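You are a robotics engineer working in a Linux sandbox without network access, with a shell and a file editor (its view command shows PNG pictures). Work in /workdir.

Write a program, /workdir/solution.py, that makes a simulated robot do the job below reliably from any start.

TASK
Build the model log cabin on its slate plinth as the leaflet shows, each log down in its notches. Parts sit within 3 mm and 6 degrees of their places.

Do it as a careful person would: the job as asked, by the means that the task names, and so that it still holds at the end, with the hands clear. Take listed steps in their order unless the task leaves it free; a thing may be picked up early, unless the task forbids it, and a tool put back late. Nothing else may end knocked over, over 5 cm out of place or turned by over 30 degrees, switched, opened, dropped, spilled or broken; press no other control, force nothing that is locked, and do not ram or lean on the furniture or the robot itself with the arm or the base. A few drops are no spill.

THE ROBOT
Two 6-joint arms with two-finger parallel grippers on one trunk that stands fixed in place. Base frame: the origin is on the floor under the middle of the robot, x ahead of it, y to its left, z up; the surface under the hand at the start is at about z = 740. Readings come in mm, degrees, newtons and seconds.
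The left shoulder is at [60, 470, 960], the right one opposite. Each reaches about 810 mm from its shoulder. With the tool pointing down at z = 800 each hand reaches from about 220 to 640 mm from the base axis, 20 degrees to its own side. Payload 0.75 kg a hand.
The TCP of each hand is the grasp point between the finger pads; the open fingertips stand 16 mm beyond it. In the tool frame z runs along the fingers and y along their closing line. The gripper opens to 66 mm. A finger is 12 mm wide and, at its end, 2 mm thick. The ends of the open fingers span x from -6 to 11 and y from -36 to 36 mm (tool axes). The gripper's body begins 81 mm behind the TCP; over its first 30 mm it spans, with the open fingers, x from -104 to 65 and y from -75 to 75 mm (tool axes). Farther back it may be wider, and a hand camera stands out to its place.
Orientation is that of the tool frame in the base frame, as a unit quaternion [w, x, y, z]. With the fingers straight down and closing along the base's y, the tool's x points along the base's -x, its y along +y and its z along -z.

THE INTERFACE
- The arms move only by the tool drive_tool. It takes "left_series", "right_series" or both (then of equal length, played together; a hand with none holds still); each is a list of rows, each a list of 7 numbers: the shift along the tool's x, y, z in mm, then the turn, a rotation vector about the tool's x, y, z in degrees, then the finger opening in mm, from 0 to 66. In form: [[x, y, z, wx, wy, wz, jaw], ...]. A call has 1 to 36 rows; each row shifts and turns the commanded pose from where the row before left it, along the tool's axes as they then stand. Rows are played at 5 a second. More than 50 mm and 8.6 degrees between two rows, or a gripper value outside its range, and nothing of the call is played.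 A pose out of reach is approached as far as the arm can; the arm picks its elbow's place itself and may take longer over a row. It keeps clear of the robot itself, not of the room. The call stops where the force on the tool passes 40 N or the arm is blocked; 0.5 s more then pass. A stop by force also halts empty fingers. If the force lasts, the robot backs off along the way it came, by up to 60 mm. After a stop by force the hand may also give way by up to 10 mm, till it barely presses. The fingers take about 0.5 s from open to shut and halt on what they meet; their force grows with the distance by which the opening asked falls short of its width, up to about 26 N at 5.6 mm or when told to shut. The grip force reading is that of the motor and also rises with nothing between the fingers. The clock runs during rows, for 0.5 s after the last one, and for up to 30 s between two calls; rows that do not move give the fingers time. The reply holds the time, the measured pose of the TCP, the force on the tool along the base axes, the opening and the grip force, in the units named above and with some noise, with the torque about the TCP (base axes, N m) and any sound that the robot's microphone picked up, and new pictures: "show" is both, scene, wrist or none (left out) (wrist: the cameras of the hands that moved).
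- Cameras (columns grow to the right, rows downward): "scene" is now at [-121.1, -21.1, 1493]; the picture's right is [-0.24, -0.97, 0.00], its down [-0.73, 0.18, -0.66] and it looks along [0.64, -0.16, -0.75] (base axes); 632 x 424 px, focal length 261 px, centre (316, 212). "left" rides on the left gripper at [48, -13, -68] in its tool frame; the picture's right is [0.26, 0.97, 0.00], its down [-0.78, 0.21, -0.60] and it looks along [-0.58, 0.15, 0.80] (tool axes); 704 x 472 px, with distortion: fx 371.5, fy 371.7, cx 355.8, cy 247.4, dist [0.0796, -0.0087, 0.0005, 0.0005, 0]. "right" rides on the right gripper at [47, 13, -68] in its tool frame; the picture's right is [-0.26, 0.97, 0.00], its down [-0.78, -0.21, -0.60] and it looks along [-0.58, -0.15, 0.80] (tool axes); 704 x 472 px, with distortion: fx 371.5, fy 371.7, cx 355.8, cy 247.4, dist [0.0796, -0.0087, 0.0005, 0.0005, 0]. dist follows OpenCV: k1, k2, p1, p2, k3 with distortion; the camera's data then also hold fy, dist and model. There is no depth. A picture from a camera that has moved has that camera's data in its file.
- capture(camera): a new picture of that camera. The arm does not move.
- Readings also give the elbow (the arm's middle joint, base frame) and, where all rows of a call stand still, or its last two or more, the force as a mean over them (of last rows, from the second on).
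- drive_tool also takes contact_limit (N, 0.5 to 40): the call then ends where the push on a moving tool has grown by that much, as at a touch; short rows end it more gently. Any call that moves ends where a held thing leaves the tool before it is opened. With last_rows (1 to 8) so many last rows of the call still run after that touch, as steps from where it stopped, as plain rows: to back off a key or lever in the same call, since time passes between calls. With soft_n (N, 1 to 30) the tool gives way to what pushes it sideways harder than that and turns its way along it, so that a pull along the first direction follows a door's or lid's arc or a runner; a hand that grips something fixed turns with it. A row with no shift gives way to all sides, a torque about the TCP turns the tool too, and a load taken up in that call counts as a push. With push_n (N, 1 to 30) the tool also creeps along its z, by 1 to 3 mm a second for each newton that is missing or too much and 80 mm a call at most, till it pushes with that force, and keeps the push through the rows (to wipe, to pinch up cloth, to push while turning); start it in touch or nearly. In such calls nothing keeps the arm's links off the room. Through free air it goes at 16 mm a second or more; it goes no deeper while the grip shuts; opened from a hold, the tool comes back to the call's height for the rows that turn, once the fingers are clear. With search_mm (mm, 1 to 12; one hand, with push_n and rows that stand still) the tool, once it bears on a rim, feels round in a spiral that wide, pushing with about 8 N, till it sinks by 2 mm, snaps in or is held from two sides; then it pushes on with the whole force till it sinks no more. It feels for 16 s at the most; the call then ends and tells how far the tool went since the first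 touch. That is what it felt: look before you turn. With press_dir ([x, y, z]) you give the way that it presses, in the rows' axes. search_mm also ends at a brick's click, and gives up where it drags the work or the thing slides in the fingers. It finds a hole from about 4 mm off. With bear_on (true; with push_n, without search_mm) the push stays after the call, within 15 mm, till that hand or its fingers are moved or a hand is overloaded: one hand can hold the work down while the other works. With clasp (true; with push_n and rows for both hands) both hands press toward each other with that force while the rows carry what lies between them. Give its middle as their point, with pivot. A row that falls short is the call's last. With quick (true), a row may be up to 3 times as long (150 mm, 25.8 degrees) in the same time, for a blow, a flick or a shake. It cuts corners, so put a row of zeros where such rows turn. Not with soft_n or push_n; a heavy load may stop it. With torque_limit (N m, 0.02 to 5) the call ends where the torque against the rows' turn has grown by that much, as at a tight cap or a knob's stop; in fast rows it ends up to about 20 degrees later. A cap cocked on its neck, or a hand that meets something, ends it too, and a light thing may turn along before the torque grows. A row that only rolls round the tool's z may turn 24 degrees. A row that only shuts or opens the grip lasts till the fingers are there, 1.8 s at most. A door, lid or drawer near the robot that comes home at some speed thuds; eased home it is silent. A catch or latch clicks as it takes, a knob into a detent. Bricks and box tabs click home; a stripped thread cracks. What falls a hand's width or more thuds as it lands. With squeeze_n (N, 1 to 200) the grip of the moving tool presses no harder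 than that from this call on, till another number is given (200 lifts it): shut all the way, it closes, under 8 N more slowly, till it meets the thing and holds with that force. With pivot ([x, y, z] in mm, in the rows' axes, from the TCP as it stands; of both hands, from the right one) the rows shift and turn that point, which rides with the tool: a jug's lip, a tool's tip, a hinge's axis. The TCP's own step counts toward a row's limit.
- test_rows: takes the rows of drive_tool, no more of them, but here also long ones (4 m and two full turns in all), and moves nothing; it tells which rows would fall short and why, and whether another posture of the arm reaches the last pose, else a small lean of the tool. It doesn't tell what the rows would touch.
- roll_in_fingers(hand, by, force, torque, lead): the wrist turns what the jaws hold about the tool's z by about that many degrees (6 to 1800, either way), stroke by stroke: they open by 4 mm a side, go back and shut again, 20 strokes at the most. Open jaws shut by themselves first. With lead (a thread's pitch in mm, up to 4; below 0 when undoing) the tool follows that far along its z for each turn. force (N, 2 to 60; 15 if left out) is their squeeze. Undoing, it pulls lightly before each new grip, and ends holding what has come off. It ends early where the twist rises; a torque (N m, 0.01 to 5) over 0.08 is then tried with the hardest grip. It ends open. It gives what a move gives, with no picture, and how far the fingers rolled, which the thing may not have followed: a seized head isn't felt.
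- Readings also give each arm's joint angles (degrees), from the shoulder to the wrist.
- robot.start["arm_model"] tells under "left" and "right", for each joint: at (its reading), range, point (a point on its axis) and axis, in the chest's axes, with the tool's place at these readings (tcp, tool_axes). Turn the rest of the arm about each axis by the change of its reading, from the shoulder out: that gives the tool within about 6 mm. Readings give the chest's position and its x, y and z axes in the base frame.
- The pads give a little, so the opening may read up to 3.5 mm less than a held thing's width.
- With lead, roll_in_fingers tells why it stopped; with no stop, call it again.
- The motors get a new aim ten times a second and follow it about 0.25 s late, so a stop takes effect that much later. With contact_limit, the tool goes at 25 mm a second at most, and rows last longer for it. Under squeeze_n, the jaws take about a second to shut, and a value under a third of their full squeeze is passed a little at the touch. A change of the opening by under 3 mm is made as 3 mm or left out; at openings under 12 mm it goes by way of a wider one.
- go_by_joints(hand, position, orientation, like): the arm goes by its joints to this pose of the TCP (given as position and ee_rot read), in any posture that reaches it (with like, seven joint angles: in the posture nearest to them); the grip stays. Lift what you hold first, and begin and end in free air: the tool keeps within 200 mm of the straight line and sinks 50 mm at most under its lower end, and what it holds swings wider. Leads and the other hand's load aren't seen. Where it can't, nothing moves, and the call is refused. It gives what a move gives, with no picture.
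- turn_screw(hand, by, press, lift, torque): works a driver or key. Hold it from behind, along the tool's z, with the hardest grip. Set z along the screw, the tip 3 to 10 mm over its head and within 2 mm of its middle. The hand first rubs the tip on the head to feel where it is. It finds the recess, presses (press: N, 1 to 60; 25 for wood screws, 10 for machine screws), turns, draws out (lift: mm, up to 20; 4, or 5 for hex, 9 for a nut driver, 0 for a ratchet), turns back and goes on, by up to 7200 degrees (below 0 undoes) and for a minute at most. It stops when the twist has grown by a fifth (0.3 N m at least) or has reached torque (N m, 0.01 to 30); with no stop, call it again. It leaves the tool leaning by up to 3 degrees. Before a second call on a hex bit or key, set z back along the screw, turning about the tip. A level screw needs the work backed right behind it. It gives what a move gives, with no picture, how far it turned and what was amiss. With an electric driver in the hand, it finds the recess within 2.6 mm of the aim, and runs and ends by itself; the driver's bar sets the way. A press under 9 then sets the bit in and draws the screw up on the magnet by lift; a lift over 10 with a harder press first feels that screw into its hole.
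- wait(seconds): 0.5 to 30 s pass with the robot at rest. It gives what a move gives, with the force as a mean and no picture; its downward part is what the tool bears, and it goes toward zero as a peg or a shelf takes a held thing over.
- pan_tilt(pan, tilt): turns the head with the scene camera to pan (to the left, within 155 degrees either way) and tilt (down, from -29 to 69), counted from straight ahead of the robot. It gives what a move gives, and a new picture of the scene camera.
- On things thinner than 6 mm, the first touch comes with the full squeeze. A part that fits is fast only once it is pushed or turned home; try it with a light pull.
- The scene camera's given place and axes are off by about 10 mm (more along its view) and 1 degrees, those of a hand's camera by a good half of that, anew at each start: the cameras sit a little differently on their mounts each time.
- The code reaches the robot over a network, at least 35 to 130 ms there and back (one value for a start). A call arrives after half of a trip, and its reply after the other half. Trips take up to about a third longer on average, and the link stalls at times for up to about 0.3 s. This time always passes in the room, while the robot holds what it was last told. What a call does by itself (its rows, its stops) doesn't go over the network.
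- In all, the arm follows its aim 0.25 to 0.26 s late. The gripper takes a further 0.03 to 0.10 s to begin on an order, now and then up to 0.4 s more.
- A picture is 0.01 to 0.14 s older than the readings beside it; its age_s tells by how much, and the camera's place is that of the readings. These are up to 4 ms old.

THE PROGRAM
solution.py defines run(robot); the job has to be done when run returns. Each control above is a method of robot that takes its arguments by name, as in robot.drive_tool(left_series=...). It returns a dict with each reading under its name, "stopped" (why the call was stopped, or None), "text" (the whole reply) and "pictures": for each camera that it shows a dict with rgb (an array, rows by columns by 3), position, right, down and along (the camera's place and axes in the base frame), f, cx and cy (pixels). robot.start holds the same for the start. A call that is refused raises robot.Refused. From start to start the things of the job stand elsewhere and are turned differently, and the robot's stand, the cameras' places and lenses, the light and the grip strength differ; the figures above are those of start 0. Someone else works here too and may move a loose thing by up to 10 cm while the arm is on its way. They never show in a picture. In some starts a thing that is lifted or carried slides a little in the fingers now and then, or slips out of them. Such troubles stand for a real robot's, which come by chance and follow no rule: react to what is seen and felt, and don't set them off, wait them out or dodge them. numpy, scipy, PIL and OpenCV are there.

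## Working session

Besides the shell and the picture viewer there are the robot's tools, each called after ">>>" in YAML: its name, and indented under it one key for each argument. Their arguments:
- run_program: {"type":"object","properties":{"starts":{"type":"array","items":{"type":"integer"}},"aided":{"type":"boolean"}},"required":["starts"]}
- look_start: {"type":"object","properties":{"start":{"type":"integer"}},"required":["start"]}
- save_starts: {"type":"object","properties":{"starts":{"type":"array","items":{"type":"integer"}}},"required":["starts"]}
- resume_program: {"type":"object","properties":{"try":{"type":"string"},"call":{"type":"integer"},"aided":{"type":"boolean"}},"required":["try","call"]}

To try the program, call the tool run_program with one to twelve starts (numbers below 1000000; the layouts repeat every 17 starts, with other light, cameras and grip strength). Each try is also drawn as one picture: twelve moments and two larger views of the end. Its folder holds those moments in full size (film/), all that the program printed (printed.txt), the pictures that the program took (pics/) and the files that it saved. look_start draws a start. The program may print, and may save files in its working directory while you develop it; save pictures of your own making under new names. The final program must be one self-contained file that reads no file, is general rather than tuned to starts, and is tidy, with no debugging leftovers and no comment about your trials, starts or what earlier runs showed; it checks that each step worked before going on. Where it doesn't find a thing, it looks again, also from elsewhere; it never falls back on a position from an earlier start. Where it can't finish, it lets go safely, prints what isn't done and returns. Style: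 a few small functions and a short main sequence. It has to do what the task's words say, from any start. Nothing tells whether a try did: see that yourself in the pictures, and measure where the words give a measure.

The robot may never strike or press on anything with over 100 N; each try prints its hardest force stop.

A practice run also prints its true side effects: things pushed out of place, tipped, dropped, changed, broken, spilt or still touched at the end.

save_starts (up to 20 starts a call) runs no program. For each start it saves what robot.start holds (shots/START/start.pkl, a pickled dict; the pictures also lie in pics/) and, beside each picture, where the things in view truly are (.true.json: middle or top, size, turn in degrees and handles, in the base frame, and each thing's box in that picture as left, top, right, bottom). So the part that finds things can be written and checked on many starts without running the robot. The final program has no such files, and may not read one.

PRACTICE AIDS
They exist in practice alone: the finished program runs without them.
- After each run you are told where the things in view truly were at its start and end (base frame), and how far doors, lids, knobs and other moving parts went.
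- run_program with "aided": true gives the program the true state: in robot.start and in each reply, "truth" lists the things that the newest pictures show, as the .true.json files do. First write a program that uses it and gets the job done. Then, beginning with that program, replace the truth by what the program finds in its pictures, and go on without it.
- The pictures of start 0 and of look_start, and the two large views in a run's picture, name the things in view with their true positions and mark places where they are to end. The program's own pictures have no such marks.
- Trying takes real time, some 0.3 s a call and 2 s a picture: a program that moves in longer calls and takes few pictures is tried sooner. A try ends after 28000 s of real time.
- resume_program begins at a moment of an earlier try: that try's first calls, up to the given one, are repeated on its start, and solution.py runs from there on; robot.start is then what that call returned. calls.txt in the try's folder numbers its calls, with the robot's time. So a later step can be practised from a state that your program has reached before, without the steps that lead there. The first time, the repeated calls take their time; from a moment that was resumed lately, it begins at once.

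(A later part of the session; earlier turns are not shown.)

```bash
cd /workdir/src; cat d_pictures.py e_bench.py
```

```text
# ---------------------------------------------------------------- pictures

TINTS = unit(np.exp(PAINT[:, [0, 0, 1]] * [1, 0, -1]))
STEADY = [.5, .5, .5, .15, .15, .15]  # how far a calibrated camera may be from where it is reckoned
ARM_DOUBT = [15, 15, 15, 1, 1, 1, .1, 3, 3, 3, 3, 3, .3, .3, .3, .4, .4, .3]
RANDOM = np.random.default_rng(0)


class Thing:
    """Something on the table, at pose T."""

    def __init__(self, kind, T):
        self.kind, self.T, self.error = kind, T, np.zeros(6)

    @property
    def middle(self):
        return apply(self.T, (self.kind.low + self.kind.high) / 2)

    def distance(self, points, far=60):
        """How far the points are from it; beyond far, only roughly."""
        p = apply(inv(self.T), points).astype(np.float32)
        d = np.maximum(self.kind.low - p, p - self.kind.high).max(-1)
        d[d < far] = np.maximum(d[d < far], self.kind.distances(p[d < far]).min(1))
        return d


def camera_pose(picture):
    axes = np.array([picture['right'], picture['down'], picture['along']]).T
    return pose(picture['position'], Rotation.from_matrix(axes).as_matrix())


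def hues(rgb):
    level = np.log(np.maximum(rgb, 0) + 4)
    return level[..., :2] - level[..., 1:]


def white_balance(rgb):
    """Gains for red, green and blue that give the table, the trays, the logs and the slate their usual colours."""
    rgb = rgb[(rgb[..., 0] > 70) & (rgb[..., 0] < 245)]
    hue, casts = hues(rgb), np.arange(-.2, .2, .005)
    counts = [np.histogram2d(*(hue - usual).T, casts)[0] for usual in (PAINT[WOOD, :2], (.155, .248), (.45, .315), (-.06, .045))]
    score = sum(weight * np.log(cv2.GaussianBlur(n, (0, 0), 2) + len(hue) / 1e5) for weight, n in zip((2, 1, 1, 1), counts))
    tint = casts[np.array(np.unravel_index(score.argmax(), score.shape))] + .0025
    gains, wood = np.exp([-tint[0], 0, tint[1]]), norm(hue - tint - PAINT[WOOD, :2], axis=1) < .12
    return (gains * PAINT[WOOD, 3] / np.median(rgb[wood, 0] * gains[0])).astype(np.float32)


def cast(scene, rays):
    """Depth, paint and normal of what the rays meet first among (shape, pose in the camera's frame) pairs."""
    depth, paint, normal = np.full(len(rays), 1e4), np.full(len(rays), WOOD), np.zeros((len(rays), 3))
    for shape, T in scene:
        corners = apply(T, shape.corners)
        flat = corners[:, :2] / np.maximum(corners[:, 2:], .1)
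        k = np.flatnonzero(((rays[:, :2] > flat.min(0)) & (rays[:, :2] < flat.max(0))).all(1))
        if len(k) and corners[:, 2].max() > 5:
            d, m, n = shape.cast(T, rays[k])
            nearer = d < depth[k]
            depth[k[nearer]], paint[k[nearer]], normal[k[nearer]] = d[nearer], m[nearer], n[nearer]
    return depth, paint, normal


class View:
    """A hand camera's picture without its distortion and colour cast. error is how far the camera was from where it
    is reckoned, and by how many pixels outlines look swollen."""

    def __init__(self, picture, arm, other):
        self.arm, self.q, self.tool, self.load, self.error = arm, arm.q, arm.pose, arm.load, np.zeros(7)
        self.f, self.centre = np.array([picture['f'], picture['fy']]), np.array([picture['cx'], picture['cy']]) - .5
        self.size = picture['rgb'].shape[1::-1]
        K = np.c_[np.diag([*self.f, 0])[:, :2], [*self.centre, 1]]
        maps = cv2.initUndistortRectifyMap(K, np.array(picture['dist']), None, K, self.size, cv2.CV_32F)
        self.rgb = cv2.remap(picture['rgb'] * arm.balance, *maps, cv2.INTER_CUBIC, borderMode=cv2.BORDER_REPLICATE)
        inside = cv2.remap(np.ones(self.size[::-1], np.uint8), *maps, cv2.INTER_NEAREST)
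        self.valid = cv2.erode(inside, np.ones((9, 9)), borderValue=0) > 0
        self.fingers, self.neighbour = ([Thing(FINGERS[s], a.pose @ pose(s * a.gap / 2 * Y)) for s in FINGERS]
                                        for a in (arm, other))
        self.neighbour.append(Thing(PALM, other.pose))

    @property
    def T(self):
        return nudge(self.arm.camera(self.q, self.arm.error), self.error)

    def rides(self, thing):
        return thing is self.load or thing in self.fingers

    def scene(self, things):
        """Shape and pose in the camera's frame for these things and for the hands."""
        into = inv(self.T), inv(self.tool @ self.arm.eye)
        return {t: (t.kind, into[self.rides(t)] @ t.T) for t in [*things, *self.fingers, *self.neighbour]}

    def pixels(self, p):
        return p[..., :2] / np.maximum(p[..., 2:], 1e-3) * self.f + self.centre

    def rays(self, uv):
        return np.c_[(uv - self.centre) / self.f, np.ones(len(uv))]

    def at(self, image, uv):
        """Looks pixels up in an image that covers the picture at any scale."""
        k = np.clip((uv + .5) * (image.shape[1] / self.size[0]), 0, [image.shape[1] - 1, image.shape[0] - 1]).astype(int)
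        return image[k[..., 1], k[..., 0]]

    @cached_property
    def likeness(self):
        """For each pixel, at half scale, the paints that it could show, as bits."""
        rgb = cv2.resize(cv2.GaussianBlur(self.rgb, (0, 0), .8), None, fx=.5, fy=.5, interpolation=cv2.INTER_AREA)
        off = norm(hues(rgb)[..., None, :] - PAINT[:, :2], axis=-1) / PAINT[:, 2]
        cost = off ** 2 / 2 + 2 * np.log(PAINT[:, 2])
        light = rgb.max(2, keepdims=True) / PAINT[:, 3]
        like = (cost < cost[..., :BLACK].min(2, keepdims=True) + 1.5) & (off < 4) & (light > .25)
        like[..., [WHITE, PAPER]] &= light[..., [WHITE, PAPER]] > .6
        like[..., [SLATE, GREY]] &= light[..., [SLATE, GREY]] < 1.5
        like[..., PAPER] = cv2.morphologyEx(like[..., PAPER].astype(np.uint8), cv2.MORPH_CLOSE, np.ones((25, 25)))
        like[..., BLACK] = light[..., BLACK] < 2
        return like @ (1 << np.arange(len(PAINT)))

    def outline(self, thing, scene):
        """Where the thing's edges should show: points in the camera's frame, outward normals in the picture, and the
        paints inside and outside."""
        shape, T = scene[thing]
        points, ways = apply(T, shape.edges[0]), shape.edges[1] @ T[:3, :3].T
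        k = np.flatnonzero((points[:, 2] > 20) & (points[:, 2] < 520) & self.at(self.valid, self.pixels(points)))
        k = k[cast(scene.values() if len(k) else [], points[k] / points[k, 2:])[0] > points[k, 2] - .5]
        points, uv = points[k], self.pixels(points[k])
        along = self.pixels(points + ways[k]) - uv
        out = unit(along[:, ::-1] * [1, -1])
        probes = cast(scene.values() if len(k) else [], self.rays(np.vstack([uv + s * out for s in (-.3, .3, -2.5, 2.5)])))
        depth, paint, normal = (np.array(np.split(a, 4)) for a in probes)
        same = paint[0] == paint[1]
        level = (normal[[0, 0, 1]] * normal[[1, 2, 3]]).sum(2) > .8
        faint = same & (level[0] & (np.abs(depth[0] - depth[1]) < 4) | ~level[1] | ~level[2])
        good = (~faint & (paint[:2] == paint[2:]).all(0) & (paint != MASK).all(0)
                & (norm(along, axis=1) * points[:, 2] > .3 * self.f[0]))
        flip = depth[1] < depth[0]
        out[flip] *= -1
        return points[good], out[good], *np.where(flip, paint[1::-1], paint[:2])[:, good]

    def edges(self, uv, out, inner, outer, reach):
        """The best edges between these paints along each normal: offsets in pixels and merits from 0 to 1."""
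        steps = np.arange(-reach - 4, reach + 5.)
        line, across = uv[:, None] + steps[:, None] * out[:, None], out[:, None, ::-1] * [1, -1]
        rgb = sum(cv2.remap(self.rgb, (line + s * across).astype(np.float32), None, cv2.INTER_LINEAR,
                            borderMode=cv2.BORDER_REPLICATE) for s in (-1.3, 0, 1.3)) / 3
        tint = TINTS[inner] - TINTS[outer] * (TINTS[inner] * TINTS[outer]).sum(1, keepdims=True)
        by_hue = ((norm(tint, axis=1) > .08) & (inner != BLACK) & (outer != BLACK))[:, None]
        axis = np.where(by_hue, tint / np.maximum((tint ** 2).sum(1, keepdims=True), 1e-6), 3 ** -.5)
        signal = np.einsum('nsc,nc->ns', rgb, axis)
        inside, outside = (rgb[:, :-6] + rgb[:, 1:-5]) / 2, (rgb[:, 5:-1] + rgb[:, 6:]) / 2
        light = np.maximum(norm(inside, axis=2), norm(outside, axis=2) * ~by_hue)
        drop, contrast = signal[:, 2:-4] - signal[:, 4:-2], np.log(PAINT[inner, 3:] / PAINT[outer, 3:])
        drop = np.where(by_hue, drop, np.where(np.abs(contrast) > .8, drop * np.sign(contrast), np.abs(drop)))
        strength = (np.maximum(drop, 0) / (light + 30) / np.where(by_hue, .25, .08)) ** 2
        like = [np.exp(-((hues(side) - PAINT[m, None, :2]) ** 2).sum(2) / (8 * PAINT[m, 2:3] ** 2))
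                for side, m in ((inside, inner), (outside, outer))]
        left, middle, right = drop[:, :-2], drop[:, 1:-1], drop[:, 2:]
        peak = (middle > left) & (middle >= right)
        merit = (strength / (1 + strength) * like[0] * (.2 + .8 * like[1]))[:, 1:-1] * peak
        offsets = steps[4:-4] + peak * .5 * (left - right) / np.minimum(left - 2 * middle + right, -1e-6)
        best = np.argsort(-merit, axis=1)[:, :4]
        return np.take_along_axis(offsets, best, 1), np.take_along_axis(merit, best, 1)


class Sighting:
    """The edges found near a thing's outline in one view, and how the outline moves with each unknown."""

    def __init__(self, view, thing, scene, reach):
        points, out, inner, outer = view.outline(thing, scene)
        self.view, self.thing, self.clear = view, thing, inner != outer
        if self.clear.sum() < 4:
            return
        self.offsets, self.merits = view.edges(view.pixels(points), out, inner, outer, reach)
        self.offsets -= view.error[6] * self.clear[:, None]
        camera = thing.T @ inv(scene[thing][1])
        slope = out * view.f / points[:, 2:]
        slope = np.c_[slope, -(slope * points[:, :2]).sum(1) / points[:, 2]] @ camera[:3, :3].T
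        own, seen = (np.c_[slope, np.radians(np.cross(apply(camera, points) - T[:3, 3], slope))] for T in (thing.T, camera))
        self.slopes = {thing: own, view: np.c_[-seen * (not view.rides(thing)), self.clear]}

    def match(self, expected, width):
        """Blends the edges near the expected offsets; returns the offsets found and how sure each is."""
        weights = self.merits * np.exp(-(self.offsets - expected[:, None]) ** 2 / (2 * width ** 2))
        total = weights.sum(1)
        return (weights * self.offsets).sum(1) / (total + 1e-9), total / (total + .15)


def doubt(spread, axes=np.eye(3)):
    """The weight matrix for errors of this spread; the first six are shifts along and turns about these axes."""
    into = np.eye(len(spread))
    into[:6, :6] = np.kron(np.eye(2), axes)
    return into @ np.diag(np.power(spread, -2.)) @ into.T


def fit(views, things, unknowns, passes, only=None):
    """Corrects the unknowns (things, views or arms, each with its doubt) so that the things' outlines fall on edges in
    the views. Each pass is a series of ever narrower search widths. Returns the share of each outline found."""
    ends = np.cumsum([len(u.error) for u in unknowns])
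    columns = {u: np.arange(end - len(u.error), end) for u, end in zip(unknowns, ends)}
    for thing in things:
        thing.error = np.zeros(6)
    for widths in passes:
        sightings = sight(views, things, only or things, int(2.5 * widths[0] + 2))
        for s in sightings:
            used = [u for u in s.slopes if u in unknowns]
            s.columns = np.concatenate([np.zeros(0, int), *(columns[u] for u in used)])
            s.J = np.hstack([np.zeros((len(s.clear), 0)), *(s.slopes[u] for u in used)])
        step = solve_edges(sightings, block_diag(*unknowns.values()), np.concatenate([u.error for u in unknowns]), widths)
        for u in unknowns:
            u.error = u.error + step[columns[u]]
            if isinstance(u, Thing):
                u.T = nudge(u.T, step[columns[u]])
    found = {thing: [] for thing in things}
    for s in sightings:
        found[s.thing] += list(s.match(s.J @ step[s.columns], 1.5)[1][s.clear])
    return {thing: sum(sure) / max(len(sure), 20) for thing, sure in found.items()}


def sight(views, things, wanted, reach):
    sightings = []
    for view in views:
        scene, arm = view.scene(things), view.arm
        sway = 100 * offset(arm.camera(view.q, arm.error + .01 * np.eye(18)), arm.camera(view.q, arm.error))
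        for s in (Sighting(view, thing, scene, reach) for thing in wanted):
            if s.clear.sum() >= 4:
                s.slopes[arm] = s.slopes[view][:, :6] @ sway.T
                sightings.append(s)
    return sightings


def solve_edges(sightings, prior, errors, widths):
    step = np.zeros(len(errors))
    for width in np.repeat(widths, 4):
        H, pull = prior.copy(), -prior @ errors
        for s in sightings:
            found, sure = s.match(s.J @ step[s.columns], width)
            weighted = s.J.T * sure * np.where(s.clear, 1, .3 * (width < 3)) / (2 * width) ** 2
            H[np.ix_(s.columns, s.columns)] += weighted @ s.J
            pull[s.columns] += weighted @ found
        step = np.linalg.solve(H, pull)
    return step


def climb(score, poses, spreads):
    """Random search for the best-scoring pose: ever fewer of these poses are improved by ever smaller steps."""
    for k, spread in enumerate(spreads):
        best = poses[np.argsort(-score(poses))[:max(40 >> k, 3)]]
        tries = np.tile(best, (10 + 90 // len(best), 1, 1))
        steps = RANDOM.normal(0, .85, (len(tries), 6)) ** 3 * spread
        steps[:, :3] = steps[:, :1] * tries[:, :3, 0] + steps[:, 1:2] * np.cross(Z, tries[:, :3, 0]) + steps[:, 2:3] * Z
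        tries[len(best):] = nudge(tries, steps)[len(best):]
        poses = tries[score(tries).reshape(-1, len(best)).argmax(0) * len(best) + np.arange(len(best))]
    return poses[score(poses).argmax()]


class Canvas:
    """A view's colours, set against what the known things would show there."""

    def __init__(self, view, things):
        self.view, self.T, self.eye = view, view.T, view.T[:3, 3]
        grid = np.dstack(np.meshgrid(*(np.arange(.5, n, 4) for n in view.size)))
        self.rays, self.likeness = view.rays(grid.reshape(-1, 2)), view.at(view.likeness, grid)
        depth, paint, _ = cast(view.scene(things).values(), self.rays)
        self.depth, self.paint = depth.reshape(grid.shape[:2]) * view.at(view.valid, grid), paint.reshape(grid.shape[:2])

    def cover(self, thing):
        """The cells in which a new thing would show, with its depth and paint there."""
        depth, paint, _ = cast([(thing.kind, inv(self.T) @ thing.T)], self.rays)
        nearer = depth < self.depth.ravel()
        return nearer.reshape(self.depth.shape), depth[nearer], paint[nearer]

    def add(self, thing):
        cells, depth, paint = self.cover(thing)
        self.depth[cells], self.paint[cells] = depth, paint

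    def gain(self, thing):
        """For each paint, the number of cells that a new thing would account for, less those that speak against it."""
        cells, _, paint = self.cover(thing)
        return np.bincount(paint, np.where(self.likeness[cells] >> paint & 1, self.paint[cells] != paint, -1), len(PAINT))

    def blobs(self, paint):
        """Patches of this paint over the work area that nothing known accounts for, each as rays in the base frame."""
        rays = self.rays @ self.T[:3, :3].T
        spots = meet(self.eye, rays, TABLE + 30)
        ahead = (rays[:, 2] < -.2) & (spots[:, 0] > 170) & (spots[:, 0] < 800) & (np.abs(spots[:, 1]) < 850)
        known = (self.paint == paint) | (self.paint == PAPER) | (self.depth < 110)
        free = (cv2.dilate(known.astype(np.uint8), np.ones((3, 3))) == 0) & ahead.reshape(known.shape)
        count, labels = cv2.connectedComponents((free & self.likeness >> paint).astype(np.uint8), connectivity=4)
        return [rays[labels.ravel() == k] for k in 1 + np.argsort(-np.bincount(labels.ravel(), minlength=count)[1:])[:8]]

    def prospect(self, place):
        """How well the surroundings of a place show."""
        p = apply(inv(self.T), place + np.vstack([lathe(20, [0]), lathe(60, [0])]))
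        return np.mean((self.view.at(self.depth, self.view.pixels(p)) > np.abs(p[:, 2] - 30)) * 100 / norm(p, axis=1))

    def votes(self, kind, poses):
        """A quick stand-in for gain, for many poses of a kind at once."""
        points, normals, paints = (a[:120] for a in kind.skin)
        T = (inv(self.T) @ poses).astype(np.float32)
        p = apply(T, points)
        uv = self.view.pixels(p)
        facing = np.maximum(-(unit(p) * (normals @ np.swapaxes(T[:, :3, :3], 1, 2))).sum(2), 0)
        facing *= ((p[..., 2] > 10) & (p[..., 2] < self.view.at(self.depth, uv) + 6)) / np.maximum(p[..., 2] / 300, 1) ** 2
        right = self.view.at(self.view.likeness, uv) >> paints & 1
        return (facing * np.where(right, self.view.at(self.paint, uv) != paints, -1)).sum(1)


# ---------------------------------------------------------------- the bench: what is known, and moving about in it

ROOM = [Thing(Shape([(WOOD, box(2000, 2000, (0, TABLE)))]), np.eye(4)),
        Thing(Shape([(MASK, box((-400, 152), 800, (0, 835))),
                     *((MASK, lathe(r, (835, z)) + (60, y, 0)) for y in (470, -470) for r, z in ((104, 846), (66, 915)))]), np.eye(4))]
UNSEEN = Thing(Shape([(MASK, box(2000, 2000, (0, 880))), (MASK, box((560, 2000), 2000, (0, 1030)))]), np.eye(4))
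GAZES = [(lean, rot(rot(way * Z) @ (lean * X)) @ rot(spin * Z) @ rot(180 * Y)) for spin in range(0, 360, 30)
         for lean, way in [(0, 0), *itertools.product((20, 40, 60, 80), range(0, 360, 30))]]


class Bench:
    """The two arms and the things known to be on the table; built maps the steps done to their parts."""

    def __init__(self, robot):
        self.robot, self.arms = robot, [Arm(robot, 'right'), Arm(robot, 'left')]
        self.things, self.built, self.room = [], {}, [*ROOM, UNSEEN]

    def other(self, arm):
        return self.arms[arm is self.arms[0]]

    def all(self, kind):
        return [thing for thing in self.things if thing.kind is kind]

    @property
    def plinth(self):
        return self.all(PLINTH)[0]

    @property
    def loose(self):
        return [thing for thing in self.things if thing.kind.grips and thing not in self.built.values()]

    def seat(self, step):
        return self.plinth.T @ STEPS[step].seat

    def follow_plinth(self, before):
        """Moves the built parts along with the plinth, which was at the pose before."""
        for part in self.built.values():
            part.T = self.plinth.T @ inv(before) @ part.T

    def gaps(self, arm, q, jaw, loaded=False, things=None):
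        """For each posture, how far the arm stays from each thing."""
        centres, radii = arm.balls(q, jaw, loaded)
        return np.stack([(thing.distance(centres, radii + 15) - radii).min(-1)
                         for thing in (things or self.things) + self.room if thing is not arm.load], -1)

    def leeway(self, arm, q):
        """For each posture, how far the arm and its load stay from each thing and from the other arm."""
        other = self.other(arm)
        aside = between(*arm.balls(q, arm.gap, True), *other.balls(other.q, other.gap, True))
        return np.concatenate([self.gaps(arm, q, max(arm.gap, arm.jaw), True), aside[..., None]], -1)

    def route(self, arm, goal):
        """Postures that lead to the goal with room to spare: as low as may be, or else by some detour."""
        up, ends, tried = np.array([0, -1, 0, 0, 1, 0]), np.array([arm.q, goal]), []
        detours = [np.linspace(*ends, 3) + RANDOM.uniform(0, 20, (3, 1)) * up + RANDOM.normal(0, [[5], [15], [5]], (3, 6))
                   for _ in range(60)]
        need = np.minimum(14, self.leeway(arm, ends).min(0) - 1)
        for way in [ends + rise * up for rise in (0, 5, 10, 16, 24, 34)] + detours:
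            way = [*np.clip(way, LOWEST - 4, HIGHEST + 4), goal]
            tried.append((self.leeway(arm, arm.ramp([arm.q, *way], 18)).min(0), way))
            if (tried[-1][0] > need).all():
                break
        leeway, way = max(tried, key=lambda t: min(t[0] - need))
        if len(tried) > 6 or leeway.min() < 8: P('  route', arm.name, len(tried), 'leeway %.1f need %.1f short %.1f' % (leeway.min(), need.min(), max(need - leeway))) ##
        if (leeway < np.minimum(need - 2, 2)).any():
            raise Failed(f'there is no clear way for the {arm.name} arm')
        return way

    def travel(self, arm, goal):
        """Moves an arm to a posture; the other one goes home first if it is in the way."""
        other = self.other(arm)
        near = between(*arm.balls(np.linspace(arm.q, goal, 8), 66), *other.balls(other.q, 66)).min() < 90
        if near and not other.load and not other.at_home:
            other.move(self.route(other, other.home))
        arm.move(self.route(arm, goal))

    def snap(self, arm):
        picture = self.robot.capture(camera=arm.name)['pictures'][arm.name]
        if len(arm.colours) < 6:
            arm.colours.append(cv2.blur(picture['rgb'].astype(np.float32), (5, 5))[::5, ::5])
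            arm.balance = white_balance(np.vstack(arm.colours))
        note(self) ##
        return View(picture, arm, self.other(arm))

    def viewpoint(self, arm, target, distance, side):
        """The cost and posture of the best look at the target points from that far, as nearly as may be from that side."""
        leans, turns = map(np.array, zip(*GAZES))
        sight_line, other, points = arm.eye[:3, :3] @ unit(np.array([0, -.27, 1])), self.other(arm), np.atleast_2d(target)
        tools = pose(points.mean(0) - turns @ (arm.eye[:3, 3] + distance * sight_line), turns)
        q, (x, y, z) = arm.solve(tools), apply(inv(tools @ arm.eye), points).T
        hidden = (np.abs(y) > .6 * z) | (np.abs(x) > np.where(y < -.1 * z, .9 * z, .33 * z + .4 * y))
        cost = (strain(q) / 2 + (leans / 35) ** 2 + np.abs(q - arm.q).max(1) / 300 + distance / 40 + 4 * bool(arm.load)
                + 25 * (1 + turns @ sight_line @ unit(side)) + 20 * hidden.mean(0))
        k = np.argsort(cost)[:120]
        cost[k] += 100 * (self.gaps(arm, q[k], 66, True).min(1) < 16)
        cost[k] += 100 * bool(other.load) * (between(*arm.balls(q[k], 66), *other.balls(other.q, 66, True)) < 50)
        return cost[k].min(), q[k[cost[k].argmin()]]

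    def look(self, target, distances, sides, arms=None):
        """A list with one view of the target, from the best of these distances and sides; empty if no arm gets there."""
        options = itertools.product(arms or self.arms, np.atleast_1d(distances), np.atleast_2d(sides))
        (cost, q), arm = min(((self.viewpoint(arm, target, *rest), arm) for arm, *rest in options), key=lambda o: o[0][0])
        if cost > 100:
            return []
        arm.jaw = arm.jaw if arm.load else 66.
        self.travel(arm, q)
        return [self.snap(arm)]


def between(centres, radii, other_centres, other_radii):
    """The least distance between two sets of balls; the first may be a stack of sets."""
    d = cdist(centres.reshape(-1, 3), other_centres) - other_radii
    return (d.min(1).reshape(centres.shape[:-1]) - radii).min(-1)


def side(bearing, slant=22):
    return rot(bearing * Z) @ rot(slant * Y) @ Z
```

```bash
cd /workdir/src; cat f_finding.py g_planning.py
```

```text
# ---------------------------------------------------------------- finding things

LEVEL, FREE = np.array([1, 1, 1e-4, 1e-4, 1e-4, 1]), np.ones(6)
SEEN = .55  # the share of its outline that a thing must show


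def fit_mount(view):
    """Finds how the camera sits on the hand from the fingers in its picture."""
    arm, gap = view.arm, norm(view.fingers[0].T[:3, 3] - view.fingers[1].T[:3, 3])
    both, fits, view.fingers = Shape(finger(1, gap) + finger(-1, gap)), [], []
    while len(fits) < 40 and (len(fits) < 6 or max(share for share, _ in fits) < .55):
        hand = Thing(both, pose(RANDOM.normal(0, 4 * bool(fits), 3)) @ view.tool)
        fits.append((fit([view], [hand], {hand: doubt([8, 8, 8, .15, .15, .15])}, [(12, 8, 5), (4, 2, 1)])[hand], hand.T))
    arm.mount = inv(max(fits, key=lambda f: f[0])[1]) @ view.T


def guess(eye, ray, witnesses, kind, rest):
    """The pose on this ray from the eye in which the kind, resting that way, best suits the witnesses' colours."""
    def score(poses):
        astray = (unit(apply(poses, points[:60]) - eye) @ unit(ray)).max(1) < .9993
        return sum(canvas.votes(kind, poses) for canvas in witnesses) - 1e3 * astray
    n, points = 1200, kind.skin[0][kind.skin[2] == kind.paint]
    R = rot(RANDOM.uniform(0, 360, (n, 1)) * Z) @ rest
    floor = RANDOM.choice(FLOORS, n) - (kind.corners @ rest[2]).min() if kind.grips else TABLE
    spot = np.einsum('nij,nj->ni', R, RANDOM.choice(points, n))
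    spreads = [LEVEL * [kind.size / 20, kind.size / 30, 0, 0, 0, 6] * s for s in (2, 1.5, 1, .6, .4, .25)]
    return climb(score, pose(meet(eye, ray, floor + spot[:, 2]) - spot, R), spreads + [FREE * s for s in (2, 2, 1) if kind.grips])


def settle(thing, within=2.5):
    """Makes a thing that is about level on one of the floors lie exactly so; tells whether it is."""
    kind = thing.kind
    ups = (kind.rests[:, None] @ kind.alike[:, :3, :3])[:, :, 2].reshape(-1, 3) @ thing.T[:3, :3].T
    T = nudge(thing.T, np.r_[0, 0, 0, np.degrees(np.cross(ups[ups[:, 2].argmax()], Z))])
    above = apply(T, kind.corners)[:, 2].min() - FLOORS if kind.grips else T[2, 3:] - TABLE
    T[2, 3] -= above[np.abs(above).argmin()]
    level = apart(kind, T, thing.T) < within
    thing.T = T if level else thing.T
    return level


def apart(kind, A, B):
    """How far a corner of the kind moves at most between two poses."""
    return norm(apply(A, kind.corners) - apply(B, kind.corners), axis=-1).max(-1)


def refit(thing, views, things, width=5):
    """Fits one thing to the views; returns the share of its outline that was found."""
    scene = [thing, *(t for t in things if t is not thing)]
    fit(views, scene, {thing: doubt(width * FREE)}, [(width, 4), (3, 2)], [thing])
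    return fit(views, scene, {thing: doubt(3 * (LEVEL if settle(thing) else FREE))}, [(3, 1.2)], [thing])[thing]


def mottle(logs, views, things):
    """For each of these guesses at one log, how unevenly lit its faces would be round the notches."""
    sums, count = np.zeros(len(logs)), 1
    for view, end in itertools.product(views, (1, -1)):
        scene = view.scene(things + logs)
        p = apply(scene[logs[0]][1], RANDOM.uniform(-1, 1, (1200, 3)) * [16, 9, 9] + end * (logs[0].kind.high[0] - 22) * X)
        p = p[(p[:, 2] > 20) & view.at(view.valid, view.pixels(p))]
        hits = [cast([scene.pop(log)], p / p[:, 2:]) for log in logs]
        shown = np.max([depth for depth, _, _ in hits], 0) < cast(scene.values(), p / p[:, 2:])[0]
        light = np.log(np.abs(view.at(view.rgb, view.pixels(p[shown]))[:, 0]) + 10)
        for k, (_, _, normals) in enumerate(hits if len(light) > 200 else []):
            face = np.unique(normals[shown] @ [1, 3.1, 7.7], return_inverse=True)[1]
            sums[k] += len(light) * np.log(np.var(light - (np.bincount(face, light) / np.bincount(face))[face]) + 1e-4)
        count += len(light)
    return sums / count


def try_sides(thing, views, things, width=3):
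    """Like refit, but also tries a log on its other sides."""
    if thing.kind not in (LONG, SHORT):
        return refit(thing, views, things, width)
    others = [t for t in things if t is not thing]
    trials = [Thing(thing.kind, thing.T @ pose(R=roll)) for roll in thing.kind.rests]
    shares = np.array([refit(trial, views, others, width) for trial in trials])
    best = np.argmax(shares - mottle(trials, views, others) / 2)
    P('  sides', thing.kind.name, shares, mottle(trials, views, others), np.array([t.T[2, 2] for t in trials]), best) ##
    thing.T = trials[best].T
    return shares[best]


def overlap(thing, things):
    points = apply(thing.T, thing.kind.skin[0])
    return -min(np.percentile(t.distance(points), 3) for t in things if t is not thing)


def missing(things, kinds):
    return sum(kind.count for kind in kinds) - sum(thing.kind in kinds for thing in things)


def stands(thing):
    """The holder that an upright door or flagpole stands in."""
    return [Thing(STANDS[thing.kind], thing.T)] if thing.kind in STANDS and thing.T[2, 2] > .9 else []


def spot_things(views, things, kinds):
    """The things of these kinds that the views show besides the known ones."""
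    canvases, found = [Canvas(view, things + ROOM[1:]) for view in views], []
    for paint, family in itertools.groupby(kinds, lambda kind: kind.paint):
        family, duds = list(family), []
        while missing(things + found, family) > 0 and len(duds) < 14:
            patches = [(canvas, rays, meet(canvas.eye, rays.mean(0), TABLE + 25))
                       for canvas in canvases for rays in canvas.blobs(paint)]
            patches = [p for p in patches if sum(norm(p[2] - dud) < 40 for dud in duds) < 2]
            if not patches:
                break
            canvas, rays, place = max(patches, key=lambda p: len(p[1]) * RANDOM.uniform(.6, 1))
            witnesses = sorted(canvases, key=lambda c: -c.prospect(place) - 9 * (c is canvas))[:16 if paint == PAPER else 7]
            new = explain(canvas.eye, rays[int(len(rays) * RANDOM.uniform(.3, .7))], witnesses, family, things + found)
            new += [stand for thing in new for stand in stands(thing)]
            for thing, canvas in itertools.product(new, canvases):
                canvas.add(thing)
            found += new
            duds += [] if new else [place]
    return found


def explain(eye, ray, witnesses, kinds, things):
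    """A list with the thing that lies on this ray, or with none if colours and outline bear none out."""
    def gain(thing, paint=slice(None)):
        return sum(c.gain(thing)[paint].sum() for c in witnesses)
    guesses = [Thing(kind, guess(eye, ray, witnesses, kind, rest))
               for kind in kinds for rest in kind.rests[:1 if kind in (LONG, SHORT) else None]]
    guesses += [Thing(g.kind, pose(g.middle, rot(180 * Z)) @ pose(-g.middle) @ g.T) for g in guesses if g.kind in (PLINTH, ROOF)]
    guesses += [Thing(GABLE, pose((*g.middle[:2], FLOORS[1]), rot(np.degrees(np.arctan2(g.T[1, 0], g.T[0, 0])) * Z)))
                for g in guesses if g.kind is SHORT]
    bar = .6 * max(1, *map(gain, guesses))
    shares = {g: refit(g, [c.view for c in witnesses], things + stands(g), 3 + g.kind.size / 25)
              for g in guesses if gain(g) > bar and gain(g, g.kind.paint) > 0}
    P('  explain', *['| %s %d/%d %.2f %s %s' % (g.kind.name, gain(g), gain(g, g.kind.paint), shares[g], g.T[:3, 3].round(), g.T[2, :3]) for g in shares]) ##
    sound = [g for g in shares if shares[g] > SEEN - .1 and gain(g, g.kind.paint) > 0
             and (not g.kind.grips or overlap(g, things + ROOM) < 5)]
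    return sorted(sound, key=lambda g: -gain(g) * shares[g] ** 2 * (4 + settle(g)))[:1]


def calibrate(bench, views, passes):
    """Fits the arms' errors and all things to these views together."""
    things = {t: doubt(5 * (LEVEL if settle(t, 2.5 if t.kind.grips else np.inf) else FREE))
              for t in bench.things if t.kind.count and t not in bench.built.values()}
    unknowns = things | {v: doubt(STEADY + [.4]) for v in views} | {arm: doubt(ARM_DOUBT) for arm in bench.arms}
    return fit(views, bench.things, unknowns, passes, things)


def take_bearings(bench):
    """Finds the plinth, and from the views of it how each arm errs."""
    for y in (-200, 200, -500, 500, -350, 0, 350):
        for first in spot_things(bench.look((430, y, TABLE), 400, side(180, 10)), [], [PLINTH]):
            views = [view for arm in bench.arms for bearing in (180, 270, 0, 90)
                     for view in bench.look(first.middle + 50 * side(bearing, 90), 380, side(bearing), [arm])]
            seen = {view: plinth.T for view in views for plinth in spot_things([view], [], [PLINTH])}
            poses = np.array([first.T, *seen.values()])
            plinth = Thing(PLINTH, min(poses, key=lambda T: apart(PLINTH, T, poses).sum()))
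            settle(plinth, np.inf)
            views = [view for view in seen if apart(PLINTH, seen[view], plinth.T) < 75]
            P('bearings', [(v.arm.name, round(apart(PLINTH, seen[v], plinth.T))) for v in seen]) ##
            if len(views) > 3 and {view.arm for view in views} == set(bench.arms):
                for view in views:
                    view.error[:6] = offset(plinth.T @ inv(seen[view]) @ view.T, view.T)
                bench.things = [plinth]
                calibrate(bench, views, [(3,), (4, 2), (2, 1)])
                return views
    raise Failed('the plinth is not to be seen')


def sweep(bench, number):
    """Views of the table on both sides of the plinth; each further sweep is wider and from other sides."""
    ys = np.clip(bench.plinth.T[1, 3] + np.linspace(-1, 1, 8 + number) * (420 + 80 * number), -800, 800)
    rows = [(270, 0, ys), (500 + 30 * number, 180, ys[::-1])]
    return [view for x, bearing, row in rows for k, y in enumerate(row)
            for view in bench.look((x, y, TABLE), 300, side(bearing + 40 * (-1) ** (k + number), 20 + 5 * number))]


def survey(bench, views=()):
    """Finds all loose things anew, looking again until the kit adds up."""
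    known, views = [bench.plinth, *bench.built.values()], list(views)
    bench.room, bench.things, before = [*ROOM, UNSEEN], list(known), bench.plinth.T
    for number in range(4):
        views += sweep(bench, number)
        for _ in range(2):
            bench.things += spot_things(views, bench.things, KINDS)
            shares = calibrate(bench, views, [(5, 3), (2, 1.2)])
            P('survey', ' | '.join('%s %.2f' % (t.kind.name, shares[t]) for t in shares)) ##
            usual = np.median([shares[t] for t in shares if t not in known[1:]])
            sure = [t for t in shares if t not in known and missing(bench.things, [t.kind]) >= 0
                    and shares[t] > max(SEEN, usual * ({LONG: .88, SHORT: .88, GABLE: .8}.get(t.kind, 0) - .05 * number))]
            bench.things = known + sure + [stand for thing in sure for stand in stands(thing)]
            if not missing(bench.things, KINDS):
                break
        if not missing(bench.things, KINDS):
            break
    for part in bench.loose:
        try_sides(part, sorted(views, key=lambda view: norm(view.T[:3, 3] - part.middle))[:6], bench.things)
    bench.follow_plinth(before)
    bench.room = ROOM


# ---------------------------------------------------------------- choosing grips

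HOPELESS = 90.  # no plan may cost more


def crowding(gaps):
    return np.maximum(3 - gaps, 0) ** 2 / 3


def back(T, distance):
    return T @ pose(-distance * Z)


def raised(T, height):
    return pose(height * Z) @ T


def access(bench, arm, tools, jaws, things):
    """What it costs to work at each tool pose with the jaws that wide, among these things."""
    q = arm.solve(np.array([tools, back(tools, 25), back(tools, 60), raised(tools, 50)]))
    cost = strain(q).max(0) + 3 * (1 + tools[..., 2, 2])
    cost[(cost > 25) | (tools[..., 2, 2] > .3)] = np.inf
    for jaw in np.unique(jaws):
        k = np.isfinite(cost) & (jaws == jaw)
        if k.any():
            cost[k] += crowding(np.min([bench.gaps(arm, p[k], jaw, things=things) for p in q[:3]], 0)).sum(-1)
    return cost


@cache
def passing(kind):
    """What it costs to take a part in each way (second and third index) out of each grip (first index)."""
    balls = np.array([hand_balls(width) for width in kind.widths])
    centres, radii = apply(kind.tools, balls[..., :3]), balls[0, :, 3]
    gaps = np.array([between(centres, radii, holder, radii) for holder in centres[0]])
    facing = np.einsum('gi,sti->gst', kind.tools[0, :, :3, 2], kind.tools[..., :3, 2])
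    return np.where(gaps > 2, 8 + kind.costs + crowding(gaps - 5) + 2 * np.maximum(facing + .6, 0) ** 2, np.inf)


def prospects(bench, part, seat):
    """For each arm and grip, what it costs to get the part to its seat: at once, and by way of the other hand."""
    kind, things = part.kind, [t for t in bench.things if t is not part]
    direct = {arm: access(bench, arm, seat @ kind.tools, kind.widths + 16, things).min(0) for arm in bench.arms}
    onward = {arm: np.inf for arm in bench.arms}
    for _ in range(3):
        onward = {bench.other(arm): (passing(kind) + np.minimum(direct[arm], onward[arm])).min((1, 2)) for arm in bench.arms}
    return direct, onward


def plan_pick(bench, parts, seat):
    """The best of these parts to pick, with the arm, the grip, the opening and the tool's pose in the part's frame.
    A log may be taken a little canted, as the fingers roll it square."""
    kind, options = parts[0].kind, []
    cants = np.arange(-16, 17, 8) if kind in (LONG, SHORT) else np.zeros(1)
    tools = turn(cants[:, None] * X)[:, None, None] @ kind.tools
    for part in parts:
        direct, onward = prospects(bench, part, seat)
        floor = Thing(ROOM[0].kind, pose((apply(part.T, kind.corners)[:, 2].min() - TABLE) * Z))
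        things = [floor, *(t for t in bench.things if t is not part)]
        for arm, more in itertools.product(bench.arms, (16, 7)):
            cost = (access(bench, arm, part.T @ tools, kind.widths + more, things) + np.minimum(direct[arm], onward[arm])
                    + kind.costs + np.abs(cants)[:, None, None] / 4 + 14 / more)
            for k in zip(*np.unravel_index(np.argsort(cost, None)[:30], cost.shape)):
                options.append((cost[k], part, arm, k[2], kind.widths[k[2]] + more, tools[k]))
    for cost, part, arm, grip, jaw, tool in sorted(options, key=lambda o: o[0]):
        if cost < HOPELESS and arm.allows([arm.solve(back(part.T @ tool, d)) for d in (60, 30, -3)]):
            P('plan', arm.name, kind.name, part.T[:3, 3], 'cost %.1f grip %d jaw %.0f' % (cost, grip, jaw), arm.solve(part.T @ tool), (part.T @ tool)[:3, 2]) ##
            return part, arm, grip, jaw, tool
    raise Failed(f'there is no way to grip the {kind.name}')


def plan_pass(bench, giver, worth):
    """The giver's posture for handing its part over, the taker's grip, and the taker's pose in the part's frame."""
    taker, kind, options = bench.other(giver), giver.load.kind, []
    costs = passing(kind)[giver.grip] + worth
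    places = pose(RANDOM.uniform((300, -90, 840), (420, 90, 1000), (4000, 3)), Rotation.random(4000, RANDOM).as_matrix())
    q = giver.solve(places)
    ease = (np.maximum(strain(q), strain(giver.solve(back(places, 80)))) + (places[:, 2, 3] - TABLE) / 40
            + np.abs(q - giver.q).max(1) / 100)
    k = np.argsort(ease)[:700]
    k = k[bench.gaps(giver, q[k], 50, True).min(1) > 20]
    for twin, grip in zip(*np.unravel_index(np.argsort(costs, None)[:16], costs.shape)):
        tools = places[k] @ giver.hold @ kind.tools[twin, grip]
        p = taker.solve(np.array([tools, back(tools, 90)]))
        cost = costs[twin, grip] + ease[k] + strain(p).max(0) + np.abs(p[0] - taker.q).max(1) / 100 + np.ptp(p, axis=0).max(1) / 30
        options += [(cost[j], q[k[j]], p[:, j], grip, kind.tools[twin, grip]) for j in np.argsort(cost)[:20]]
    things = [t for t in bench.things if t is not giver.load]
    for cost, q, p, grip, tool in sorted(options, key=lambda o: o[0]):
        if cost < HOPELESS and bench.gaps(taker, p, 50, things=things).min() > 20:
            P('pass', 'cost %.1f grip %d' % (cost, grip), q, p[0], giver.tool(q)[:3, 3]) ##
            return q, grip, tool
    raise Failed(f'there is no way to hand the {kind.name} over')
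```

```bash
cd /workdir/src; cat h_skills.py
```

```text
# ---------------------------------------------------------------- handling the parts

SLIDING = np.array([1, 0, 1, 0, 1, 0])  # the ways in which a part can shift and turn between the fingers
PEG = 8  # a part that goes deeper than this into its seat fits it closely
TOUCH = 2.3  # how far the aim runs ahead of a part that touches lightly


def steer(arm, goal, way, stride, within=np.inf, point=PAD, press=9):
    """Creeps along the way, in steps that shrink to the stride, till a point of the tool is at the goal and that nearly
    in line, or till the aim has run press mm ahead. Returns how far the tool stays short."""
    (ahead, off), owed = arm.to_go(goal, way, point), 0
    for _ in range(20):
        if owed > press or ahead < .25 * stride + .3 and norm(off[:3]) < within:
            break
        step, before = np.clip(ahead, 0, max(stride, .35 * ahead)), ahead
        arm.creep(step * way, off, point)
        ahead, off = arm.to_go(goal, way, point)
        owed, within = max(owed + step + ahead - before, 0), within + .2 * (step < 1)
        P('    creep %.1f -> %.1f owed %.1f' % (step, ahead, owed), off) ##
    return ahead


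def withdraw(arm, way, distance, slowly=10):
    """Moves away in a straight line, slowly for the first mm."""
    start = arm.pose
    arm.take_up_slack(way)
    steer(arm, pose(slowly * way) @ start, way, 3)
    if steer(arm, pose(distance * way) @ start, way, distance / 2, press=20) > 20:
        raise Failed(f'the {arm.name} hand does not come free')


def sink(arm, target):
    """Lowers the load to the target with a light touch. A peg that catches on the rim feels round in a spiral till it
    goes in, and then keeps to that line; other parts would drag the cabin along, and stop."""
    entry, point, goal = arm.load.kind.entry, arm.hold[:3, 3], target @ inv(arm.hold)
    arm.take_up_slack(-Z)
    steer(arm, raised(goal, entry + 7), -Z, 3, 1.2, point)
    ahead, owed, caught, aside, inside = arm.to_go(goal, -Z, point)[0], 0, 0, 0 * X, entry < PEG
    while ahead > -2 and caught < (2 if entry < PEG else 40) and (owed < TOUCH or ahead > entry / 4):
        if owed > TOUCH:
            caught += 1
            aside = aside if inside else rot(140 * caught ** .5 * Z) @ X * .35 * (caught - 1) ** .5
        step, before = np.clip(TOUCH + .5 - owed, .1, 1.4), ahead
        arm.creep(-step * Z, arm.to_go(pose(aside) @ goal, -Z, point)[1], point)
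        ahead, off = arm.to_go(goal, -Z, point)
        owed = max(owed + step + ahead - before, 0)
        if ahead < entry - 4 and not inside:
            aside, inside = -off[:3], True
        P('    sink %.1f -> %.1f owed %.1f caught %d' % (step, ahead, owed, caught), off, aside[:2], Rec.last[arm.name + '_wrist_force']) ##
    P('  SUNK %.1f caught %d' % (ahead, caught), off) ##


def slid(hold, slide):
    return nudge(pose(PAD), slide * SLIDING) @ pose(-PAD) @ hold


def grasp(arm, part, grip, tool, T):
    """Goes in along the fingers to the part, which is at T, shuts them, and checks that they hold it."""
    goal, width = T @ tool, part.kind.widths[grip]
    arm.take_up_slack(goal[:3, 2])
    steer(arm, back(goal, 20), goal[:3, 2], 8, 1.5)
    if steer(arm, goal, goal[:3, 2], 3, press=5) < 4:
        arm.set_jaw(0)
    P('  gap', arm.gap, width) ##
    if not -4.5 < arm.gap - width < 3:
        let_go(arm, max(arm.gap, width + 8), 60)
        raise Failed(f'the fingers missed the {part.kind.name}')
    usual, holds = inv(part.kind.tools[0, grip]), inv(arm.pose) @ T @ part.kind.alike
    hold = holds[apart(part.kind, holds, usual).argmin()]
    arm.load, arm.grip, arm.hold = part, grip, slid(usual, offset(hold @ inv(usual) @ pose(PAD), pose(PAD)))


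def let_go(arm, jaw, distance):
    arm.load = None
    arm.set_jaw(jaw)
    withdraw(arm, -arm.pose[:3, 2], distance)


def refit_load(part, tool, views, things, spread, tries):
    """Fits a held part to the views, also trying whether it has slid in the fingers; returns the share found."""
    hold, fits = inv(tool) @ part.T, []
    while len(fits) < tries and (len(fits) < 4 or max(share for share, _ in fits) < SEEN):
        part.T = tool @ slid(hold, RANDOM.normal(0, [6, 0, 3, 0, 10, 0]) * bool(fits))
        share = fit(views, things, {part: doubt(spread, tool[:3, :3])}, [(14, 8), (6, 4), (3, 2), (1.2,)], [part])[part]
        fits.append((share - .04 * bool(fits), part.T))
    share, part.T = max(fits, key=lambda f: f[0])
    P('  hold %.2f %.2f' % (fits[0][0], share), offset(inv(tool) @ part.T, hold), 'call', Rec.n) ##
    if share < .25:
        raise Failed(f'the {part.kind.name} does not show in the hand')


def pick(bench, parts, seat):
    """Picks one of these parts up; returns the arm that holds it."""
    for _ in range(4):
        part, arm, grip, arm.jaw, tool = plan_pick(bench, parts, seat)
        bench.travel(arm, arm.solve(back(part.T @ tool, 60)))
        before = part.T
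        share = try_sides(part, [bench.snap(arm)], bench.things, 8)
        P('  seen %.2f' % share, offset(part.T, before), 'call', Rec.n) ##
        if share < SEEN - .1:
            break
        if apart(part.kind, part.T @ part.kind.alike, before).min() < 6:
            grasp(arm, part, grip, tool, part.T)
            withdraw(arm, Z, 50, part.kind.entry + 4)
            return arm
        bench.travel(arm, arm.home)
    raise Failed(f'the {part.kind.name} is not where it was')


def hand_over(bench, giver, worth):
    """Passes the part to the other hand; returns that arm."""
    taker, part = bench.other(giver), giver.load
    posture, grip, tool = plan_pass(bench, giver, worth)
    bench.travel(giver, posture)
    taker.jaw = part.kind.widths[grip] + 20
    bench.travel(taker, taker.solve(back(part.T @ tool, 90)))
    taker.move([taker.solve(back(part.T @ tool, 55))])
    seen = Thing(part.kind, part.T)
    refit_load(seen, giver.pose, [bench.snap(taker)], [seen], [5, 5, 5, 2, 3, 2], 20)
    grasp(taker, part, grip, tool, seen.T)
    let_go(giver, giver.gap + 20, 80)
    bench.travel(giver, giver.home)
    return taker


def rise(kind, T, seat):
    """How far the highest corner stands above its place."""
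    return (apply(T, kind.corners) - apply(seat, kind.corners))[:, 2].max()


def bearing_seat(bench, step):
    """The step's seat as the parts that bear it now stand, with the play in the notches used to bring it home."""
    kind, seat, bearers = STEPS[step].kind, bench.seat(step), STEPS[step].bearers
    drifts = [bench.built[s].T @ inv(bench.seat(s)) for s in bearers]
    if len(drifts) < 2:
        return drifts[0] @ seat if drifts else seat
    spots = apply(seat, np.clip(apply(inv(seat), [bench.seat(s)[:3, 3] for s in bearers]), kind.low, kind.high))
    moves, levers = np.array([apply(*pair) for pair in zip(drifts, spots)]) - spots, spots - spots.mean(0)
    drift = LEVEL * np.r_[moves.mean(0), np.degrees(np.cross(levers, moves).sum(0)) / (levers ** 2).sum()]
    return nudge(seat, drift - np.clip(drift, -.4, .4))


def take_aim(bench, step, twin, side_view, tries):
    """From the carrying hand's own view and the other's from the side, finds how the part sits in the fingers, and
    where its seat and its place in the leaflet are as that arm reckons."""
    arm = bench.other(side_view.arm)
    view, cabin = bench.snap(arm), [bench.plinth, *bench.built.values()]
    reckoned, views = view.T, {view: doubt([1.2, 1.2, 1, .25, .25, .3, .2]), side_view: doubt([5, 5, 5, 1, 1, 1, .2])}
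    share = fit([side_view], bench.things, {side_view: views[side_view]}, [(14, 8), (6, 4), (3, 2)], cabin[:1])[bench.plinth]
    if share < .35:
        raise Failed('the plinth is not where it was')
    bearers = {bench.built[s]: doubt(.5 * LEVEL) for s in STEPS[step].bearers}
    fit(views, bench.things, views | bearers, [(5, 3), (3, 2), (1.2,)], cabin)
    P('  cabin %.2f' % share, view.error[:6], side_view.error[:6]) ##
    shift = reckoned @ inv(view.T)
    side_view.error[:6] = offset(shift @ side_view.T, side_view.arm.camera(side_view.q, side_view.arm.error))
    refit_load(arm.load, view.tool, views, bench.things, [5, .3, 3, 1, 4, .6], tries)
    arm.hold = inv(view.tool) @ arm.load.T
    seats = shift @ np.array([bearing_seat(bench, step), bench.seat(step)]) @ twin
    P('  aim: vs nominal', offset(arm.hold, inv(arm.load.kind.tools[0, arm.grip])), 'seat', inplinth(bench, seats[0], seats[1]), 'part', inplinth(bench, arm.load.T, seats[1]), 'rise %.1f' % rise(arm.load.kind, arm.load.T, seats[0])) ##
    return seats


def place(bench, arm, step):
    """Sets the held part into its seat, draws the cabin straight with it if need be, and lets go once it is seen to
    be down."""
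    part, kind, seat, other = arm.load, arm.load.kind, bench.seat(step), bench.other(arm)
    jaw, things = kind.widths[arm.grip] + 16, [t for t in bench.things if t is not part]
    twin = kind.alike[access(bench, arm, seat @ kind.alike @ inv(arm.hold), jaw, things).argmin()]
    bench.travel(arm, arm.solve(raised(seat @ twin, kind.entry + 36) @ inv(arm.hold)))
    sights = np.vstack([apply(t.T, t.kind.skin[0][:40]) for t in (part, bench.plinth)])
    for side_view in bench.look(sights, (230, 270, 320, 380), [s * arm.pose[:3, 1] + .4 * Z for s in (1, -1)], [other]):
        P('  watch', other.q, arm.pose[:3, :3].T @ (side_view.T[:3, 3] - part.middle)) ##
        for _ in range(2):
            sink(arm, take_aim(bench, step, twin, side_view, 20)[0])
            seat, true_place = take_aim(bench, step, twin, bench.snap(other), 1)
            if rise(kind, part.T, seat) < 1.8 + kind.entry / 4:
                if norm((part.T - true_place)[:2, 3]) > 1.5 and STEPS[step].bearers:
                    steer(arm, raised(true_place, -5) @ inv(arm.hold), Z, 1, .3, arm.hold[:3, 3])
                    P('  STRAIGHTENED', inplinth(bench, part.T, true_place)) ##
                let_go(arm, jaw, 45)
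                part.T = part.T @ inv(twin)
                return
            withdraw(arm, Z, 36, 6)
            side_view = bench.snap(other)
    raise Failed(f'the {kind.name} does not go in')


def put_down(bench, arm):
    """Lays the held part on a free spot of the table."""
    kind, n = arm.load.kind, 3000
    R = rot(RANDOM.uniform(0, 360, (n, 1)) * Z) @ RANDOM.choice(kind.rests, n) @ RANDOM.choice(kind.alike, n)[:, :3, :3]
    spots = RANDOM.uniform((270, -400, FLOORS[2]), (520, 400, FLOORS[2]), (n, 3)) + bench.plinth.T[1, 3] * Y
    tools = pose(spots - (R[:, 2] @ kind.corners.T).min(1)[:, None] * Z, R) @ inv(arm.hold)
    cost = strain(arm.solve(np.array([tools, raised(tools, 40)]))).max(0) + 6 * (1 + tools[:, 2, 2])
    k = np.argsort(cost)[:400]
    gaps = bench.gaps(arm, arm.solve(tools[k]), arm.gap + 16, True)
    tool = tools[k[np.argmin(cost[k] + crowding(gaps).sum(1) + np.maximum(30 - gaps, 0).sum(1) / 3)]]
    bench.travel(arm, arm.solve(raised(tool, 40)))
    arm.take_up_slack(-Z)
    steer(arm, tool, -Z, 8)
    steer(arm, raised(tool, -20), -Z, 3, press=5)
    let_go(arm, arm.gap + 16, 45)
```

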